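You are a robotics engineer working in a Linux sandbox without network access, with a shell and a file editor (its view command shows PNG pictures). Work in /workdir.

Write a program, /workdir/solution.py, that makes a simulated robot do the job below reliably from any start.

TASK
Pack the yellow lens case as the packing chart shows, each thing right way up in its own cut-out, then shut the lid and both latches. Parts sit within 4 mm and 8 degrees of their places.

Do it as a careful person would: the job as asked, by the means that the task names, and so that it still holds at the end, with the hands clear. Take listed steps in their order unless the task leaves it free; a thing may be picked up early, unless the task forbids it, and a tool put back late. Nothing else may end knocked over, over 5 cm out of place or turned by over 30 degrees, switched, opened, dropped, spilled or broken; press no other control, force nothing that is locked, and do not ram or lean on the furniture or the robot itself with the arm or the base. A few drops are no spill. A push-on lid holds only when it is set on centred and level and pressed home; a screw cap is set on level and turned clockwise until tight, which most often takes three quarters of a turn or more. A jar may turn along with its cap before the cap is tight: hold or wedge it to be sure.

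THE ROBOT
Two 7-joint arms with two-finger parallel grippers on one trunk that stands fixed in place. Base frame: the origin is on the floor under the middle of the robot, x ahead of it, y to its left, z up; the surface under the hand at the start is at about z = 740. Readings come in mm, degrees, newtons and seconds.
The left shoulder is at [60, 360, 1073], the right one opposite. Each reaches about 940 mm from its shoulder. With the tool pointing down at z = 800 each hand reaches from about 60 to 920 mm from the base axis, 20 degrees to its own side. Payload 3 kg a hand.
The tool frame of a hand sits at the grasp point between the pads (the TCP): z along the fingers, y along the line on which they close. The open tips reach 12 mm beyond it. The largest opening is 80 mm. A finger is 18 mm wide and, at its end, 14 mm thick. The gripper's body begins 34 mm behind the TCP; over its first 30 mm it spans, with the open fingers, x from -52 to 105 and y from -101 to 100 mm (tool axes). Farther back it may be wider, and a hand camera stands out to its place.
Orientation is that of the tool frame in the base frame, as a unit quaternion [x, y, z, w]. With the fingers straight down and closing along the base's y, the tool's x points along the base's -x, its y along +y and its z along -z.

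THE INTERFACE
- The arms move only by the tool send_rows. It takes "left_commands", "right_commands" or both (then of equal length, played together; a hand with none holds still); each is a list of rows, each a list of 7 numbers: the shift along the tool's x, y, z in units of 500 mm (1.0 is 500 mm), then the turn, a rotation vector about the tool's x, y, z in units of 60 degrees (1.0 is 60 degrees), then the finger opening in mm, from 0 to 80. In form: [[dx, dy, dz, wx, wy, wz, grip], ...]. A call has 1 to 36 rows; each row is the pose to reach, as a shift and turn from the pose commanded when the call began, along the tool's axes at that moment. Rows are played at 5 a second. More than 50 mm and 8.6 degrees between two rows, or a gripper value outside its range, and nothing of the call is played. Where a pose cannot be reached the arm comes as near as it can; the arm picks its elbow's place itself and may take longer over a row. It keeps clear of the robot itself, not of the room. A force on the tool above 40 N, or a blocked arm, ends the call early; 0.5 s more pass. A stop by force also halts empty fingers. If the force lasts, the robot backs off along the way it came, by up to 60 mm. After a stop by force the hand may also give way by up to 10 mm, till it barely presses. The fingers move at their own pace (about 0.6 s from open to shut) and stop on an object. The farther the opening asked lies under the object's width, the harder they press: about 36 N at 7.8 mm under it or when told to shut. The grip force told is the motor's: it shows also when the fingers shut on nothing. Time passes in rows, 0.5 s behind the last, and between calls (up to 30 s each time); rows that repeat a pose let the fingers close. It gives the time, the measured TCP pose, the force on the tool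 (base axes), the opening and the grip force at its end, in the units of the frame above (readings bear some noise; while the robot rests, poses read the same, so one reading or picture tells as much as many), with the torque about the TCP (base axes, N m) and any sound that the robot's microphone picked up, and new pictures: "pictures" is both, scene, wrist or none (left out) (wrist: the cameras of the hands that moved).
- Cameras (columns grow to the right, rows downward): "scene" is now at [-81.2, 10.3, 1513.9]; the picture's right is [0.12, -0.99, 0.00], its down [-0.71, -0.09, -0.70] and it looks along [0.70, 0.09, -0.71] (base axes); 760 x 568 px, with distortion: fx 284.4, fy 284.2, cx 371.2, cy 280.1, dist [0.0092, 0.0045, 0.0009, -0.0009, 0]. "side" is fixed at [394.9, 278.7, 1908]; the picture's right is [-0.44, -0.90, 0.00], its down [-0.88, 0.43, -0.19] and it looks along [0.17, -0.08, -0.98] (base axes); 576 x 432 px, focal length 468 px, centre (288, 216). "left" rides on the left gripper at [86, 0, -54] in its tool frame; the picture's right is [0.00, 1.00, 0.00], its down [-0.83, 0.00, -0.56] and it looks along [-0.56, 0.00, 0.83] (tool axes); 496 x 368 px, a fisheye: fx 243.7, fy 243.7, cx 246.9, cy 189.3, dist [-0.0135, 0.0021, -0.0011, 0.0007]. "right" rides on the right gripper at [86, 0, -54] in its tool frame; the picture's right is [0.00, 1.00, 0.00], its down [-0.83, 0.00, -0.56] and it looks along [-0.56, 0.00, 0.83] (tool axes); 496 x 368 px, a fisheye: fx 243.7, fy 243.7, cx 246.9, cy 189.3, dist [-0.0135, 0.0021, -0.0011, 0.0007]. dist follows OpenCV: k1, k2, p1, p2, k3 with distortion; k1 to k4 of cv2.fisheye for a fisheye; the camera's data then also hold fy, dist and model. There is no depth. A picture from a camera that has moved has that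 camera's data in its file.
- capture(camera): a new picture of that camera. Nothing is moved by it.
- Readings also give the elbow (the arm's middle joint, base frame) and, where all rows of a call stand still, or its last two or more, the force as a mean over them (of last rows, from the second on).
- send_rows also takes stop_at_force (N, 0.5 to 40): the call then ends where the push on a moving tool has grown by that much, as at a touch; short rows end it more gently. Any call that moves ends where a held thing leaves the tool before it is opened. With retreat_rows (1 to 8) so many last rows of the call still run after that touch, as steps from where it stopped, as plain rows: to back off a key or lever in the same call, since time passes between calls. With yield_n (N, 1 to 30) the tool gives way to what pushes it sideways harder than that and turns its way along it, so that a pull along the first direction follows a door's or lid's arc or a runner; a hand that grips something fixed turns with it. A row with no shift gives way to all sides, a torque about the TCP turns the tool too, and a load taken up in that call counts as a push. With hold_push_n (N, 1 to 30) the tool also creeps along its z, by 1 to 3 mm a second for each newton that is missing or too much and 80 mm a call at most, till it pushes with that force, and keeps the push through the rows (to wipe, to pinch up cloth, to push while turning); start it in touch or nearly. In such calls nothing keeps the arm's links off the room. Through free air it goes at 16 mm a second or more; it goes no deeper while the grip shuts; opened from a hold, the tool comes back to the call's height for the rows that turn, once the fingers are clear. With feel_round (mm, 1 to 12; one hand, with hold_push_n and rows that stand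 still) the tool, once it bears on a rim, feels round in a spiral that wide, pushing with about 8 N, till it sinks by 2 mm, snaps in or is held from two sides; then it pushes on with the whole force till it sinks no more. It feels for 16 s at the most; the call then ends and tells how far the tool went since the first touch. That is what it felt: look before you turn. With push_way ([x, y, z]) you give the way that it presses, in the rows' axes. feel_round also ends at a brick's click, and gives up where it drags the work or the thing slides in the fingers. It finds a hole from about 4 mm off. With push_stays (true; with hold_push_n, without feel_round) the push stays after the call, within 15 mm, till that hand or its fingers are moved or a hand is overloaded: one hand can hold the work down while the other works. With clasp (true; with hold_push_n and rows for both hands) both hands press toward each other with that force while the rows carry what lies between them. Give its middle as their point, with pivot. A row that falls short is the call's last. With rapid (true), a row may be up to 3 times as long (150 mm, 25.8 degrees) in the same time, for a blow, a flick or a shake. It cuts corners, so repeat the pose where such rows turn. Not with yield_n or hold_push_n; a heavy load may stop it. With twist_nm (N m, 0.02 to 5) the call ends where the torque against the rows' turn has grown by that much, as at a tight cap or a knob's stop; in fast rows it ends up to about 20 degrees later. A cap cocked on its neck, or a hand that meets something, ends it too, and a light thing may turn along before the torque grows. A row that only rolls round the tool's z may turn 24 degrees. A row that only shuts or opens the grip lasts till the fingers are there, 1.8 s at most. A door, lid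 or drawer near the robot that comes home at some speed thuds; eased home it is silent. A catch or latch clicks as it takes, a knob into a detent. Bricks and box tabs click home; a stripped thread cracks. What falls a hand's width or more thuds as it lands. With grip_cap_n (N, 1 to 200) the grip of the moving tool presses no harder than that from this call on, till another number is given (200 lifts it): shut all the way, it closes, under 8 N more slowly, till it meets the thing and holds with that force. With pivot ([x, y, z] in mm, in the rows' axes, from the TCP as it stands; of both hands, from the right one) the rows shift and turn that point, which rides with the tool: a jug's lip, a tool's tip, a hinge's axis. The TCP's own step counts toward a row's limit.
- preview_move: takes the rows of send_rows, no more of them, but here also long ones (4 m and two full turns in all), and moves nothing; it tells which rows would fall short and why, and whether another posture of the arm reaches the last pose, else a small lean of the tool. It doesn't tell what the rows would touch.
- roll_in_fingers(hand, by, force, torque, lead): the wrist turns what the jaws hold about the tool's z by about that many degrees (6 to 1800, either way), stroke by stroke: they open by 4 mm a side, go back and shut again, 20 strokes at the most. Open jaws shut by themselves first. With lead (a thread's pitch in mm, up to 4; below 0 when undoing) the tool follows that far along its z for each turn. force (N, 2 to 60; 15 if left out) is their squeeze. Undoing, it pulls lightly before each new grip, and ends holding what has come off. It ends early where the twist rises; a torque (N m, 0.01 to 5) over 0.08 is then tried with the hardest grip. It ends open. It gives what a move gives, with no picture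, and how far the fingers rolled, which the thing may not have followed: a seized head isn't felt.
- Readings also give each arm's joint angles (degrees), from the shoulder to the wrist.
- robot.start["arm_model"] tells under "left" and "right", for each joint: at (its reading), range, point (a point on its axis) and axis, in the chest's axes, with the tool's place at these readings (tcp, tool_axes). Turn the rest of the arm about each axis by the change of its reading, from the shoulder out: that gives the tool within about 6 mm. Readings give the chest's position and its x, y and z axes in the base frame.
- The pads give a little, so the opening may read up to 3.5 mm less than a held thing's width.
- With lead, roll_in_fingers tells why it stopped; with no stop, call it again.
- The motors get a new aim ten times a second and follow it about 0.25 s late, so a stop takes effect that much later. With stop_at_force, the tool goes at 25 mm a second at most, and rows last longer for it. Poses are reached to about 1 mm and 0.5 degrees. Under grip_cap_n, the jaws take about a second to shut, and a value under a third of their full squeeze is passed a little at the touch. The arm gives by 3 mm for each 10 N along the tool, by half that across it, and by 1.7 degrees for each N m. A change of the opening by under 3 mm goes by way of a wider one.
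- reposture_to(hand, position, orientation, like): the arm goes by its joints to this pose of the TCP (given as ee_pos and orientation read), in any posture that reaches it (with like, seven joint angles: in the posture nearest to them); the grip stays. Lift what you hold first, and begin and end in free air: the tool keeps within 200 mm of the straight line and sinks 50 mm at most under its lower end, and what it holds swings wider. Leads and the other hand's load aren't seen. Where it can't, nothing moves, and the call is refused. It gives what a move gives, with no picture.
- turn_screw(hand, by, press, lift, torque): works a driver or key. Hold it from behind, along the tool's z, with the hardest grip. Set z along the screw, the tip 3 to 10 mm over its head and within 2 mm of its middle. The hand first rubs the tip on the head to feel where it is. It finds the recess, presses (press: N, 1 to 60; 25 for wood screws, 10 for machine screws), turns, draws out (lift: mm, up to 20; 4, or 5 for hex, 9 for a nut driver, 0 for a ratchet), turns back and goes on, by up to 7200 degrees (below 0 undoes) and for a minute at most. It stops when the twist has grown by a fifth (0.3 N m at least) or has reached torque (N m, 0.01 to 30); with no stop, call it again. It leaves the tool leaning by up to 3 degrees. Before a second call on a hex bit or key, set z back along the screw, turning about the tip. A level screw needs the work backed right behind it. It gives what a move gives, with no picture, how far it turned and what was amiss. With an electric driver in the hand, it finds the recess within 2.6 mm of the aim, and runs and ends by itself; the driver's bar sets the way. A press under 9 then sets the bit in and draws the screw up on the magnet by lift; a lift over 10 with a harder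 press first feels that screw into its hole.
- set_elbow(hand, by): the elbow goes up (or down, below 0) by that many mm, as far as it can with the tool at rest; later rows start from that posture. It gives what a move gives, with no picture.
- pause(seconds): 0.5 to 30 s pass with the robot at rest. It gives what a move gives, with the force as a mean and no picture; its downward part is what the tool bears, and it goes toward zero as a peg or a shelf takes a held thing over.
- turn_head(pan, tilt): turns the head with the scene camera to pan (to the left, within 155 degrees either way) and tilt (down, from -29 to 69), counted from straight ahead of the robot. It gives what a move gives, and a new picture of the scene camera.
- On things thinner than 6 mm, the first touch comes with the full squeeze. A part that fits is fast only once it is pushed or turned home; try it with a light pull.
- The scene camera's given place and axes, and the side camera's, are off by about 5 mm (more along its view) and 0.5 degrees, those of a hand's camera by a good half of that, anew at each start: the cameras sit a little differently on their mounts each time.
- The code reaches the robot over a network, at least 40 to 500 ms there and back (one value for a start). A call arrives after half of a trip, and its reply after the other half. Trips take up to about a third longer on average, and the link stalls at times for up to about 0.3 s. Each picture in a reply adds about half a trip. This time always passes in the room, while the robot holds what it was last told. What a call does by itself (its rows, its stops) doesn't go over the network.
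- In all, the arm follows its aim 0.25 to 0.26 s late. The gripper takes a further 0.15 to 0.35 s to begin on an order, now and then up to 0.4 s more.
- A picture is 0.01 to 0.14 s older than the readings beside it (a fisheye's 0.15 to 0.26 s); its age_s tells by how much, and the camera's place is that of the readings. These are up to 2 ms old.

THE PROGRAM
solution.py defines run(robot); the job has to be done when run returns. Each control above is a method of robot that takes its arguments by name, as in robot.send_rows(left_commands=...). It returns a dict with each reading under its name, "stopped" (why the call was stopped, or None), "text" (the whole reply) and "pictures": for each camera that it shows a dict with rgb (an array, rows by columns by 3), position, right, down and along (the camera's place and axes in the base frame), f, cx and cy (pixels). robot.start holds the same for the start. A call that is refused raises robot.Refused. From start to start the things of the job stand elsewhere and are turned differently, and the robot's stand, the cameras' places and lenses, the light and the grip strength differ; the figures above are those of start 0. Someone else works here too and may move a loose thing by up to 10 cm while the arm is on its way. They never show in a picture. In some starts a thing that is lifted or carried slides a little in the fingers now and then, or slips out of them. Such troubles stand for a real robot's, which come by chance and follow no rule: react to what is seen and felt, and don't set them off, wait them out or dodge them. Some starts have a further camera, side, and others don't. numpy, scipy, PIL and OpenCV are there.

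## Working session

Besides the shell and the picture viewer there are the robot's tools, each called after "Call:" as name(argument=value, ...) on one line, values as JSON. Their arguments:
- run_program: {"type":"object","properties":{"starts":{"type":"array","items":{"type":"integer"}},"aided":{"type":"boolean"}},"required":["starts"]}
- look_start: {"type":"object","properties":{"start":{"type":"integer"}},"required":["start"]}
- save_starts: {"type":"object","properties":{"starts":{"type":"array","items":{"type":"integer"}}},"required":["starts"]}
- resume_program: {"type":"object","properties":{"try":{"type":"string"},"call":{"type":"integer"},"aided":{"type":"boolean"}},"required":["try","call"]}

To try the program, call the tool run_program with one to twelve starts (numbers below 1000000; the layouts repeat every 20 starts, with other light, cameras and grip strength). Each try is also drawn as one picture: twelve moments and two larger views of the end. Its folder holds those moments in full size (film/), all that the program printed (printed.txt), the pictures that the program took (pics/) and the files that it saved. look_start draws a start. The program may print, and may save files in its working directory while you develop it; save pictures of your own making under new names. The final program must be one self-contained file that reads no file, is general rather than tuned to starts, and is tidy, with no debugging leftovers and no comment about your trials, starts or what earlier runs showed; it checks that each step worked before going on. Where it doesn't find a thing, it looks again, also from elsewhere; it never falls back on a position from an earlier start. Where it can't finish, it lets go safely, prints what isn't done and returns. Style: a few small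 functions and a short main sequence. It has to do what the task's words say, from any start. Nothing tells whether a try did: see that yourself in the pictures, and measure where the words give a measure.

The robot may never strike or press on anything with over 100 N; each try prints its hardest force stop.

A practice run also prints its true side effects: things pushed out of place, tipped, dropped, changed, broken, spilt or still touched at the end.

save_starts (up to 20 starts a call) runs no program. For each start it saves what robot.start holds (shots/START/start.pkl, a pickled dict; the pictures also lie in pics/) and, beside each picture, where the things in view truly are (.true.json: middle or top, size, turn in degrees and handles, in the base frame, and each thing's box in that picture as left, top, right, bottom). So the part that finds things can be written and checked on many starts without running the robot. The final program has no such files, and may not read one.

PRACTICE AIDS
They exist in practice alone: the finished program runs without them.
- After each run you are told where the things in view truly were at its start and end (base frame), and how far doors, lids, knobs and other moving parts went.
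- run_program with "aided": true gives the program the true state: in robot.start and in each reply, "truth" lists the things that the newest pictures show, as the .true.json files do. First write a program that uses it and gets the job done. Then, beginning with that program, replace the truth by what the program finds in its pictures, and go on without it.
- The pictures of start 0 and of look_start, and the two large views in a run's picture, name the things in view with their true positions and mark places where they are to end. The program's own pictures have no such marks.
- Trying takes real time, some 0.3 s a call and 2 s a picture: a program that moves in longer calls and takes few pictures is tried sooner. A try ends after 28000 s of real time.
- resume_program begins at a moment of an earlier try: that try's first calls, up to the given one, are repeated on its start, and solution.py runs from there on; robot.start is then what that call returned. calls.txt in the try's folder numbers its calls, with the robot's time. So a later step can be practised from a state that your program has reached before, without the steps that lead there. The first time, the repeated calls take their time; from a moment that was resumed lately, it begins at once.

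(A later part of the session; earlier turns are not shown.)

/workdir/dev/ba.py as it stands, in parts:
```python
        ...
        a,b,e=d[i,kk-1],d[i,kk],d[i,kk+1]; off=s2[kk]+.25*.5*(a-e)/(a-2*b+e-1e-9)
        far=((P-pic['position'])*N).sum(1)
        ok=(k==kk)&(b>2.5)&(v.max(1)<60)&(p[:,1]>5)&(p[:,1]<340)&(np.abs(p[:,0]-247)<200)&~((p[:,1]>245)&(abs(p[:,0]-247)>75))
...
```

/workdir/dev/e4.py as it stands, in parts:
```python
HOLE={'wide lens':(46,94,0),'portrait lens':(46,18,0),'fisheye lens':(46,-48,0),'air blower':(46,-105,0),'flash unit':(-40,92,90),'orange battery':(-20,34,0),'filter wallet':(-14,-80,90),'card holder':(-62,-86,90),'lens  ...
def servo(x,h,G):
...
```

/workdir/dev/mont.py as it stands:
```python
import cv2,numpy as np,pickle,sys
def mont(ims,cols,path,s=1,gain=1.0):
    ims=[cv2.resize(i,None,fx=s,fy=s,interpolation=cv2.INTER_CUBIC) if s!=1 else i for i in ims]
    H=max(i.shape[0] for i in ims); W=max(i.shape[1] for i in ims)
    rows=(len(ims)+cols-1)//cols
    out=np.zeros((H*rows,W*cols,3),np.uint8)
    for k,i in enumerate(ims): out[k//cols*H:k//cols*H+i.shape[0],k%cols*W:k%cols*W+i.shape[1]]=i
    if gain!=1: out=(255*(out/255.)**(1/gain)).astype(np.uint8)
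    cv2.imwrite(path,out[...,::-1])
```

View /workdir/pics/a.png

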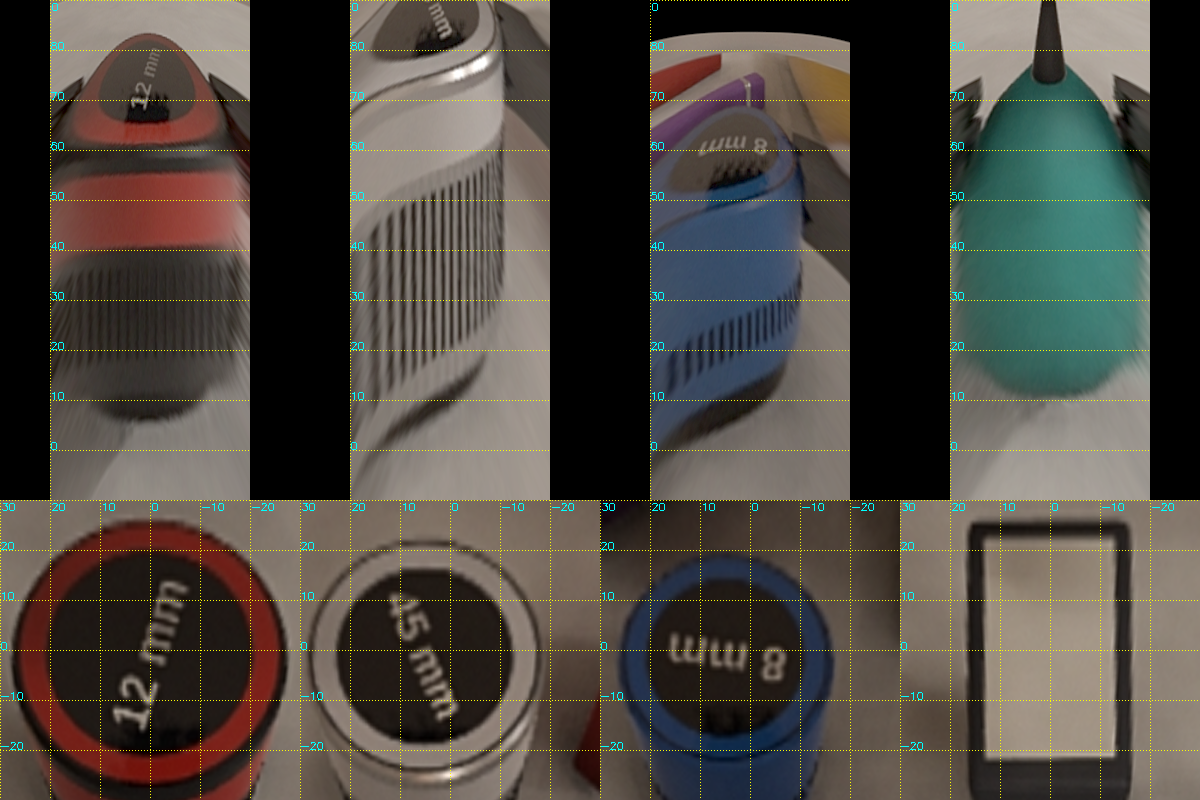

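```bash
mkdir -p /workdir/src; cd /workdir/src; cat > 1_geometry.py <<'E'
"""Packs the yellow lens case as its chart shows, then shuts the lid and both latches.

Lengths are in mm, angles in degrees, poses are 4 x 4 matrices in the base frame. The case's own
frame has its origin on the table under the middle of the body, x toward the hinge and z up.
"""
import itertools
from dataclasses import dataclass, field

import cv2
import numpy as np
from scipy.ndimage import map_coordinates
from scipy.spatial import cKDTree
from scipy.spatial.transform import Rotation

# ---------------------------------------------------------------------------------- geometry

X, Y, Z = np.eye(3)


def frame(at=(0, 0, 0), turn=(0, 0, 0)):
    pose = np.eye(4)
    pose[:3, :3] = cv2.Rodrigues(np.radians(np.array(turn, float)))[0]
    pose[:3, 3] = at
    return pose


def inverse(pose):
    return np.linalg.inv(pose)


def apply(pose, points):
    return points @ np.swapaxes(pose[..., :3, :3], -1, -2) + (pose[:3, 3] if pose.ndim == 2 else pose[:, None, :3, 3])


def unit(v):
    return v / (np.linalg.norm(v, axis=-1, keepdims=True) + 1e-9)


def turn_of(pose):
    return Rotation.from_matrix(pose[:3, :3]).as_rotvec(degrees=True)


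def shifted(pose, by):
    return frame(by) @ pose


def distance(a, b):
    return np.linalg.norm(a[:3, 3] - b[:3, 3])


def nudged(pose, change, axes):
    """The pose, shifted and turned about its own origin along the given axes."""
    moved = frame(turn=axes @ change[3:6]) @ pose
    moved[:3, 3] = pose[:3, 3] + axes @ change[:3]
    return moved


def box_points(low, high, step):
    """Points all over the surface of a box."""
    ticks = [np.linspace(a, b, int(np.ceil((b - a) / step)) + 1) for a, b in zip(low, high)]
    grid = np.stack(np.meshgrid(*ticks), -1).reshape(-1, 3)
    return grid[((grid == low) | (grid == high)).any(1)]


class Solids:
    """Boxes and cylinders, each given as (pose, half sizes, is it round about its z)."""

    def __init__(self, solids):
        self.into = inverse(np.array([s[0] for s in solids]))
        self.half = np.array([s[1] for s in solids], float)[:, None]
        self.round = np.array([s[2] for s in solids], bool)

    def gaps(self, points):
        """Distance from each solid (rows) to each point (columns)."""
        local = apply(self.into, points)
        out = np.abs(local) - self.half
        rim = local[self.round]
        out[self.round, :, 0] = np.hypot(rim[..., 0], rim[..., 1]) - self.half[self.round, :, 0]
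        out[self.round, :, 1] = -1e3
        return np.linalg.norm(np.maximum(out, 0), axis=-1) + np.minimum(out.max(-1), 0)

    def hide(self, points, eye):
        """Which points lie behind a solid as seen from the eye."""
        start = apply(self.into, eye[None])
        ray = apply(self.into, points) - start + 1e-9
        a, b = (-self.half - start) / ray, (self.half - start) / ray
        enter, leave = np.minimum(a, b).max(-1), np.maximum(a, b).min(-1)
        return ((enter < leave) & (enter > 0) & (enter < 0.99)).any(0)


def block(pose, low, high):
    return pose @ frame(np.add(low, high) / 2), np.subtract(high, low) / 2, False


E
cat > 2_models.py <<'E'
# ------------------------------------------------------------------------ what things look like

PALE, DARK, RED, ORANGE, YELLOW, GREEN, TEAL, BLUE, PURPLE = (1 << k for k in range(9))
CUT_OUT = 0
HUES = ((13, RED), (33, ORANGE), (70, YELLOW), (150, GREEN), (192, TEAL), (250, BLUE), (330, PURPLE))


@dataclass
class Shape:
    """Coloured skin points (point, normal, colours), edges (point, tangent, normal, colours on
    the left) and the corners of the convex hull, all about the middle of the shape."""
    size: np.ndarray
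    skin: np.ndarray
    edges: np.ndarray = field(default_factory=lambda: np.zeros((0, 10)))
    hull: np.ndarray = None
    round: bool = False

    def __post_init__(self):
        self.size = np.array(self.size, float)
        self.tree = cKDTree(self.skin[:, :3])


def rows_of(*columns):
    """Stacks per-point columns and constants into one array."""
    count = len(columns[0])
    return np.hstack([np.broadcast_to(c, (count, np.shape(c)[-1] if np.ndim(c) else 1)) for c in columns])


def spokes(count):
    angle = (np.arange(count) + 0.5) * 2 * np.pi / count
    return np.c_[np.cos(angle), np.sin(angle), 0 * angle]


def loop(middle, size, corner=2.0):
    """Points and counter-clockwise tangents on a level circle or rectangle."""
    if len(size) == 1:
        out = spokes(int(size[0]))
        return middle + out * size[0] / 2, np.cross(Z, out)
    points, tangents = [], []
    for out, depth, length in ((X, *size), (-X, *size), (Y, *size[::-1]), (-Y, *size[::-1])):
        along = np.linspace(-1, 1, int(length / 3))[:, None] * (length / 2 - corner)
        points.append(middle + out * depth / 2 + along * np.cross(Z, out))
        tangents.append(np.cross(Z, out) + 0 * along)
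    return np.vstack(points), np.vstack(tangents)


def patch(middle, size, colours, step):
    """Skin points on a level circle or rectangle."""
    ticks = [((np.arange(n) + 0.5) / n - 0.5) * s for s in (size[0], size[-1]) for n in [max(2, round(s / step))]]
    points = np.stack(np.meshgrid(*ticks, [0.0]), -1).reshape(-1, 3)
    if len(size) == 1:
        points = points[np.linalg.norm(points, axis=1) < size[0] / 2 - 1]
    return rows_of(points + middle, Z, colours)


def placed(pose, skin):
    return np.c_[apply(pose, skin[:, :3]), skin[:, 3:6] @ pose[:3, :3].T, skin[:, 6]]


FACES = [frame(turn=t) for t in ((0, 0, 0), (90, 0, 0), (-90, 0, 0), (0, 90, 0), (0, -90, 0), (180, 0, 0))]


def brick(size, colours, corner, step=7):
    """A box with rounded edges."""
    skin = []
    for face in FACES:
        a, b, c = np.abs(face[:3, :3].T @ size)
        skin.append(placed(face, patch(Z * c / 2, (a - 2, b - 2), colours, step)))
    bulge = unit(np.array(list(itertools.product((0, 0.5, 1), repeat=3))[1:])) * corner
    signs = np.array(list(itertools.product((-1, 1), repeat=3)))
    hull = signs[:, None] * (np.array(size) / 2 - corner + bulge)
    return Shape(size, np.vstack(skin), hull=hull.reshape(-1, 3))


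def lathe(height, profile, hull_from=0):
    """A round thing from its profile: (radius, height, colours up to the next point), from the top."""
    skin, edges, hull = [], [], []
    for k, ((r0, z0, colours), (r1, z1, below)) in enumerate(zip(profile, profile[1:])):
        def ring(part, count):
            out = spokes(count)
            return (out * (r0 + part * (r1 - r0)) + Z * (z0 + part * (z1 - z0) - height / 2),
                    unit(out * (z0 - z1) + Z * (r1 - r0)))
        rings = max(1, round(np.hypot(r1 - r0, z1 - z0) / 6))
        for part in (np.arange(rings) + 0.5) / rings:
            skin.append(rows_of(*ring(part, 4 + int((r0 + r1) / 2.5)), colours))
        points, normals = ring(1, 48)
        if k >= hull_from:
            hull.append(points)
        if not colours & below and (k == 0 or r0 == r1):
            way = -1 if colours == PALE else 1
            edges.append(rows_of(points, way * np.cross(Z, spokes(48)), normals, colours if way > 0 else below))
    width = 2 * max(p[0] for p in profile)
    return Shape((width, width, height), np.vstack(skin), np.vstack(edges), np.vstack(hull), True)


def flash_unit():
    shape = brick((56, 34, 74), DARK, 3)
    x, y, z = shape.skin[:, :3].T
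    shape.skin[(z > 10) & (np.abs(y) > 16), 6] = DARK | PALE
    shape.skin[z > 36.5, 6] = np.where((np.abs(x) < 22) & (np.abs(y) < 13), PALE, DARK)[z > 36.5]
    shape.edges = rows_of(*loop(Z * 37.2, (44.8, 27.2)), Z, PALE)
    return shape


WIDE = lathe(60, [(0, 60, DARK), (20.2, 60, RED), (26, 60, DARK), (27.6, 59, DARK), (28, 55.5, RED), (28, 41, DARK),
                  (28, 16, DARK), (26.5, 8, DARK), (22.5, 0, DARK | PALE), (0, 0, DARK | PALE)])
PORTRAIT = lathe(76, [(0, 76, DARK), (18, 76, PALE), (23, 76, DARK | PALE), (25, 74, DARK | PALE), (25, 70, PALE),
                      (25, 54, DARK | PALE), (25, 20, DARK | PALE), (23.5, 9, DARK), (20, 0, DARK | PALE),
                      (0, 0, DARK | PALE)])
FISHEYE = lathe(50, [(0, 50, DARK), (16.2, 50, BLUE), (21, 50, BLUE), (22.5, 48, BLUE), (22.5, 24, BLUE | DARK),
                     (22.5, 14, BLUE), (21.3, 7, DARK), (18, 0, DARK | PALE), (0, 0, DARK | PALE)])
BLOWER = lathe(86, [(0, 86, DARK), (2, 86, DARK), (5, 64, TEAL), (11, 62, TEAL), (17, 57, TEAL), (20, 51, TEAL),
                    (21, 44, TEAL), (21, 20, TEAL), (20, 11, TEAL), (17, 4, TEAL), (13, 0, TEAL), (0, 0, TEAL)], 1)
FLASH = flash_unit()
BATTERY = brick((38, 20, 54), ORANGE, 2.5)
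WALLET = brick((58, 18, 58), RED, 3)
CARDS = brick((70, 14, 46), GREEN, 3)
BRUSH = brick((96, 16, 22), PURPLE, 4)

# The chart, in the order of packing: name, shape, telling colour, the middle of its cut-out's floor
# and its turn in the case's frame, and the height above its foot at which the pads take it.
CHART = (("air blower", BLOWER, TEAL, (46, -105, 10), 0, 58),
         ("fisheye lens", FISHEYE, BLUE, (46, -48, 36), 0, 46),
         ("portrait lens", PORTRAIT, DARK, (46, 18, 16), 0, 70),
         ("wide lens", WIDE, RED, (46, 94, 30), 0, 53),
         ("lens brush", BRUSH, PURPLE, (-70, 6, 50), 90, 21),
         ("card holder", CARDS, GREEN, (-62, -86, 38), 90, 41),
         ("filter wallet", WALLET, RED, (-14, -80, 28), 90, 52),
         ("battery", BATTERY, ORANGE, (-20, 34, 32), 0, 48),
         ("battery", BATTERY, ORANGE, (-20, -8, 32), 0, 48),
         ("flash unit", FLASH, DARK, (-40, 92, 18), 90, 66))
FOAM, RIM, LID_TOP = 60, 64, 108
HINGE, TAB, LID_OPEN = (100, 0, 64), (-109, 0, 80), 100
LATCH_PIVOTS = {"left": (-101, 85, 30), "right": (-101, -85, 30)}


def cut_out_size(shape, turn):
    return shape.size[:1] + 2 if shape.round else shape.size[[1, 0] if turn else [0, 1]] + 2


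def lid_frame(angle):
    """Carries points of the shut lid to where they are at this opening, in the case's frame."""
    return frame(HINGE, Y * angle) @ frame(np.negative(HINGE))


def latch_frame(side, angle):
    return frame(LATCH_PIVOTS[side], -Y * angle)


def open_case():
    body = placed(frame(Z * 32), brick((190, 280, 64), YELLOW, 8, 20).skin)
    lid = placed(frame(Z * 86), brick((190, 280, 44), YELLOW, 8, 20).skin)
    body[body[:, 5] > 0.5, 6] = DARK | BLUE
    lid[lid[:, 5] < -0.5, 6] = DARK
    rim = rows_of(loop(Z * RIM, (185, 275))[0][::4], Z, YELLOW)
    points, tangents = loop(Z * FOAM, (179, 269), 10)
    inward = np.cross(Z, tangents)
    edges = [rows_of(points, -tangents, inward + 0.05 * Z, YELLOW)[::2],
             rows_of(points + 3 * Z, -tangents, -inward + 0.05 * Z, YELLOW)[::2]]
    for _, shape, _, (x, y, _), turn, _ in CHART:
        edges.append(rows_of(*loop(np.array([x, y, FOAM]), cut_out_size(shape, turn)), Z, CUT_OUT))
    return Shape((190, 280, 64), np.vstack([body, rim, placed(lid_frame(LID_OPEN), lid)]), np.vstack(edges))


CASE = open_case()
SHUT_CASE = brick((190, 280, LID_TOP), YELLOW, 8, 20)


E
cat > 3_vision.py <<'E'
# ------------------------------------------------------------------------------------ vision

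def colour_labels(rgb):
    """The picture balanced to its own white, and one colour label for each pixel."""
    image = cv2.GaussianBlur(rgb.astype(np.float32), (0, 0), 0.7)
    pixels = image[::3, ::3].reshape(-1, 3)
    pixels = pixels[(pixels.min(1) > 0.6 * pixels.max(1)) & (pixels.min(1) > 8)]
    bright = pixels.sum(1)
    low, high = np.percentile(bright, (70, 95))
    image /= np.median(pixels[(bright >= low) & (bright <= high)], axis=0)
    hue, saturation, value = cv2.split(cv2.cvtColor(image, cv2.COLOR_RGB2HSV))
    labels = np.select([hue < top for top, _ in HUES], [colour for _, colour in HUES], RED)
    plain = (saturation < 0.38) | (saturation * value < 0.1)
    return image, np.where(plain, np.where(value < 0.47, DARK, PALE), labels)


class View:
    """A picture with its camera. Mount is the camera's correction, shared by all its pictures."""

    def __init__(self, picture, mount, blinds=()):
        self.picture, self.mount, self.blinds = picture, mount, list(blinds)
        self.image, self.labels = colour_labels(picture["rgb"])
        self.told = frame(picture["position"])
        axes = np.array([picture["right"], picture["down"], picture["along"]]).T
        self.told[:3, :3] = Rotation.from_matrix(axes).as_matrix()
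        self.fisheye = picture.get("model") == "fisheye"
        self.lens = np.array(picture.get("dist", np.zeros(5)), float)
        self.focal = np.array([picture["f"], picture.get("fy", picture["f"])])
        self.centre = np.array([picture["cx"], picture["cy"]])

    def pose(self, change=0.0):
        mount = self.mount + change
        return self.told @ frame(mount[:3], mount[3:])

    def eye(self):
        return self.pose()[:3, 3]

    def pixels(self, points, change=0.0):
        local = apply(inverse(self.pose(change)), points)
        side, k = np.hypot(local[..., 0], local[..., 1]) + 1e-9, self.lens
        if self.fisheye:
            t = np.arctan2(side, local[..., 2])
            radius = t * (1 + t**2 * (k[0] + t**2 * (k[1] + t**2 * (k[2] + t**2 * k[3]))))
        else:
            t = side / np.maximum(local[..., 2], 1)
            radius = t * (1 + t**2 * (k[0] + t**2 * k[1]))
        return local[..., :2] * (radius / side)[..., None] * self.focal + self.centre

    def meets(self, pixels, height):
        """Where the rays through these pixels meet a level plane."""
        flat = (pixels - self.centre) / self.focal
        radius = np.linalg.norm(flat, axis=1, keepdims=True)
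        rays = np.c_[unit(flat) * (np.tan(np.minimum(radius, 1.5)) if self.fisheye else radius), 1 + 0 * radius]
        rays = rays @ self.pose()[:3, :3].T
        return self.eye() + rays * (height - self.eye()[2]) / np.minimum(rays[:, 2:], -1e-3)

    def shows(self, points, solids):
        """The points' pixels, and which points are in the picture and not hidden."""
        pixels = self.pixels(points)
        shown = ((pixels > 3) & (pixels < np.array(self.labels.shape[::-1]) - 4)).all(-1)
        if self.fisheye:
            shown &= np.linalg.norm(pixels - self.centre, axis=-1) < 0.49 * self.labels.shape[1]
        if self.blinds or solids:
            shown[shown] = ~Solids(self.blinds + list(solids)).hide(points[shown], self.eye())
        return pixels, shown

    def label_at(self, pixels):
        column, row = np.moveaxis(np.clip(np.rint(pixels), 0, np.array(self.labels.shape[::-1]) - 1).astype(int), -1, 0)
        return self.labels[row, column]

    def colour_at(self, pixels):
        where = [pixels[..., 1], pixels[..., 0]]
        return np.stack([map_coordinates(self.image[..., k], where, order=1, mode="nearest") for k in range(3)], -1)


def likeness(shape, poses, views, solids=(), most=160):
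    """How well the pictures' colours fit the shape at each pose (0 to 1), and how many pixels tell."""
    skin = shape.skin[(shape.skin[:, 6] != DARK | PALE)]
    skin = skin[np.random.default_rng(0).permutation(len(skin))[:most]]
    colours = skin[:, 6].astype(int)
    groups = (colours[:, None] == np.unique(colours)).astype(float)
    points, normals = apply(poses, skin[:, :3]), skin[:, 3:6] @ np.swapaxes(poses[:, :3, :3], 1, 2)
    right, total, area = 0.0, 0.0, 0.0
    for view in views:
        ray = view.eye() - points
        pixels, shown = view.shows(points, solids)
        weight = shown * np.maximum((unit(ray) * normals).sum(-1) - 0.1, 0) * (view.focal[0] / np.linalg.norm(ray, axis=-1))
        labels = view.label_at(pixels)
        agrees = (labels & colours) > 0
        weight = weight * np.where(agrees | (labels <= DARK), 1, 0.5)
        right, total, area = right + (weight * agrees) @ groups, total + weight @ groups, area + weight.sum(1)
    share = np.sqrt(total) + 1e-9
    score = np.exp((np.log((right + 0.05) / (total + 0.5)) * share).sum(1) / share.sum(1))
    return score, area * len(shape.skin) / len(skin)


def outline(shape, eye):
    """Points, tangents and inner colours of the edges that show from an eye in the shape's frame."""
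    edges = shape.edges[(unit(eye - shape.edges[:, :3]) * shape.edges[:, 6:9]).sum(1) > 0.1]
    edges = edges[:, [0, 1, 2, 3, 4, 5, 9]]
    if shape.hull is not None:
        ahead = unit(-eye)
        right = unit(np.cross(ahead, (0.31, 0.53, 0.79)))
        rays = shape.hull - eye
        flat = np.c_[rays @ right, rays @ np.cross(right, ahead)] / (rays @ ahead)[:, None]
        corners = shape.hull[cv2.convexHull(flat.astype(np.float32), returnPoints=False)[:, 0]]
        sides = np.roll(corners, -1, 0) - corners
        lengths = np.linalg.norm(sides, axis=1)
        ends = np.cumsum(lengths)
        marks = np.arange(1, ends[-1], max(2, ends[-1] / 120))
        k = np.searchsorted(ends, marks)
        points = corners[k] + unit(sides[k]) * (marks - ends[k] + lengths[k])[:, None]
        colours = shape.skin[shape.tree.query(points)[1], 6]
        edges = np.vstack([edges, np.c_[points, unit(sides[k]), colours][colours != DARK | PALE]])
    return edges[:, :3], edges[:, 3:6], edges[:, 6].astype(int)


def match_edges(shape, pose, view, solids, reach):
    """Looks up to reach mm across each edge of the shape for that edge in the picture. Gives the edge
    points, the pixels found for them, the edges' normals there, and how many were looked for."""
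    points, tangents, colours = outline(shape, apply(inverse(pose), view.eye()))
    pixels, shown = view.shows(apply(pose, points), solids)
    points, tangents, colours, pixels = points[shown], tangents[shown], colours[shown, None], pixels[shown]
    along = unit(view.pixels(apply(pose, points + 0.1 * tangents)) - pixels)
    normals = np.c_[-along[:, 1], along[:, 0]]
    reach = np.clip(reach * view.focal[0] / np.linalg.norm(view.eye() - pose[:3, 3]), 2, 40)
    steps = np.arange(-np.ceil(reach) - 4, np.ceil(reach) + 4.1, 0.5)
    lines = pixels[:, None] + steps[:, None] * normals[:, None]
    seen, inside = view.colour_at(lines), (view.label_at(lines) & colours) > 0
    signal = np.where(colours == CUT_OUT, 22 * (0.6 * seen[..., 2] - seen[..., 0]), inside)
    summed = np.cumsum(signal, axis=1)
    fall = (2 * summed[:, 7:-8] - summed[:, 3:-12] - summed[:, 11:-4]) / 4
    best = (np.minimum(fall, 1 + 0.1 * fall) * np.exp(-0.5 * (steps[7:-8] / reach)**2)).argmax(1)
    row = np.arange(len(points))[:, None]
    near = 7 + best[:, None] + np.arange(-3, 4)
    slope = np.where(colours == CUT_OUT, np.maximum(-np.diff(signal, axis=1), 0),
                     np.linalg.norm(np.diff(seen, axis=1), axis=-1))[row, near]**2
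    offset = (slope * (steps[near] + 0.25)).sum(1) / (slope.sum(1) + 1e-12)
    found = fall[row[:, 0], best] > 0.55
    expected = found | (colours[:, 0] > PALE) & ~inside.all(1) | (colours[:, 0] > DARK) | (colours[:, 0] == CUT_OUT)
    return points[found], (pixels + offset[:, None] * normals)[found], normals[found], expected.sum()


ON_TABLE = (30, 30, 1e-3, 1e-3, 1e-3, 30)
MOUNT_SLACK = (3, 3, 3, 0.4, 0.4, 0.4)


def fit(shape, pose, views, solids=(), slack=ON_TABLE, reaches=(8, 4, 2, 1), axes=np.eye(3), calibrate=False):
    """Moves the pose, within its slack along the axes, till the shape's edges lie on those in the
    pictures; it can correct the cameras' mounts as well. Gives the pose and the share of edges that fit."""
    mounts = list({id(v.mount): v.mount for v in views}.values()) if calibrate else []
    slot = {id(m): slice(6 * k + 6, 6 * k + 12) for k, m in enumerate(mounts)}
    stiffness = 1 / np.r_[slack, MOUNT_SLACK * len(mounts)]**2
    change, start = np.zeros(len(stiffness)), pose
    for reach in reaches:
        matches = [match_edges(shape, pose, view, solids, reach) for view in views]

        def misses(state):
            moved = nudged(start, state, axes)
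            return np.concatenate([
                ((v.pixels(apply(moved, points), state[slot[id(v.mount)]] if mounts else 0.0) - found) * normals).sum(1)
                for v, (points, found, normals, _) in zip(views, matches)])

        miss, step = misses(change), 0 * change
        slopes = np.stack([(misses(change + 0.01 * way) - miss) / 0.01 for way in np.eye(len(change))], 1)
        prior = np.concatenate([change[:6], *mounts])
        for scale in np.geomspace(max(reach, 1), max(reach / 4, 0.5), 6):
            weights = 0.5 / (1 + ((miss + slopes @ step) / scale)**2)**2
            step = -np.linalg.solve(slopes.T * weights @ slopes + np.diag(stiffness), slopes.T @ (weights * miss) + stiffness * prior)
        change[:6] += step[:6]
        for mount in mounts:
            mount += step[slot[id(mount)]]
        pose = nudged(start, change, axes)
    return pose, (np.abs(miss + slopes @ step) < 1.2).sum() / (sum(m[3] for m in matches) + 10)


E
cat > ../dev/lib.py <<'E'
import glob,pickle,json,sys,time
sys.path.insert(0,'/workdir/dev')
from mont import mont
src=''.join(open(f).read() for f in sorted(glob.glob('/workdir/src/[0-9]_*.py')))
open('/tmp/all_src.py','w').write(src)
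exec(compile(src,'/tmp/all_src.py','exec'))
np.set_printoptions(precision=2,suppress=True,linewidth=170)
LUT=np.zeros((257,3),np.uint8)
for k,c in {PALE:(200,200,200),DARK:(30,30,30),RED:(255,0,0),ORANGE:(255,128,0),YELLOW:(255,255,0),GREEN:(0,200,0),TEAL:(0,220,220),BLUE:(0,0,255),PURPLE:(200,0,255)}.items(): LUT[k]=c
def draw(view,items,s=3,gain=.7):
    im=cv2.resize((255*np.clip(view.image/1.25,0,1)**gain).astype(np.uint8),None,fx=s,fy=s,interpolation=cv2.INTER_CUBIC)
    for shape,pose,*rest in items:
        sol=rest[0] if rest else ()
        P,T,C=outline(shape,apply(inverse(pose),view.eye())); px,sh=view.shows(apply(pose,P),sol)
        for p in px[sh]: cv2.circle(im,tuple(np.rint((p+.5)*s-.5).astype(int)),1,(0,255,0),-1)
        for p in match_edges(shape,pose,view,sol,1.5)[1]: cv2.circle(im,tuple(np.rint((p+.5)*s-.5).astype(int)),1,(255,0,255),-1)
    return im
SH={c[0]:c[1] for c in CHART}; SH['orange battery']=BATTERY
def true_pose(t): return frame(t['centre'],Z*(t['yaw']+(90 if 'batt' in t['name'] else 0)))
def true_case(T):
    t=[t for t in T if t['name']=='yellow lens case'][0]; p=frame(t['centre'],Z*(t['yaw']+90))@frame((5.4,.2,-32)); return p
E
cd ../dev; python3 - <<'E'
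from lib import *
ims=[]
for s,c in [(0,'left'),(2,'left'),(5,'right'),(9,'left'),(11,'left'),(15,'right'),(14,'left'),(17,'left')]:
    d=pickle.load(open(f'../shots/{s}/start.pkl','rb')); v=View(d['pictures'][c],np.zeros(6)); ims+=[d['pictures'][c]['rgb'][::-1,::-1],LUT[v.labels][::-1,::-1]]
mont(ims,4,'../pics/a.png',s=.9)
E
```

```text
Traceback (most recent call last):
  File "<stdin>", line 1, in <module>
  File "/workdir/dev/lib.py", line 6, in <module>
    exec(compile(src,'/tmp/all_src.py','exec'))
    ~~~~^^^^^^^^^^^^^^^^^^^^^^^^^^^^^^^^^^^^^^^
  File "/tmp/all_src.py", line 206, in <module>
    BLOWER = lathe(86, [(0, 86, DARK), (2, 86, DARK), (5, 64, TEAL), (11, 62, TEAL), (17, 57, TEAL), (20, 51, TEAL),
  File "/tmp/all_src.py", line 187, in lathe
    return Shape((width, width, height), np.vstack(skin), np.vstack(edges), np.vstack(hull), True)
                                                          ~~~~~~~~~^^^^^^^
ValueError: need at least one array to concatenate
```

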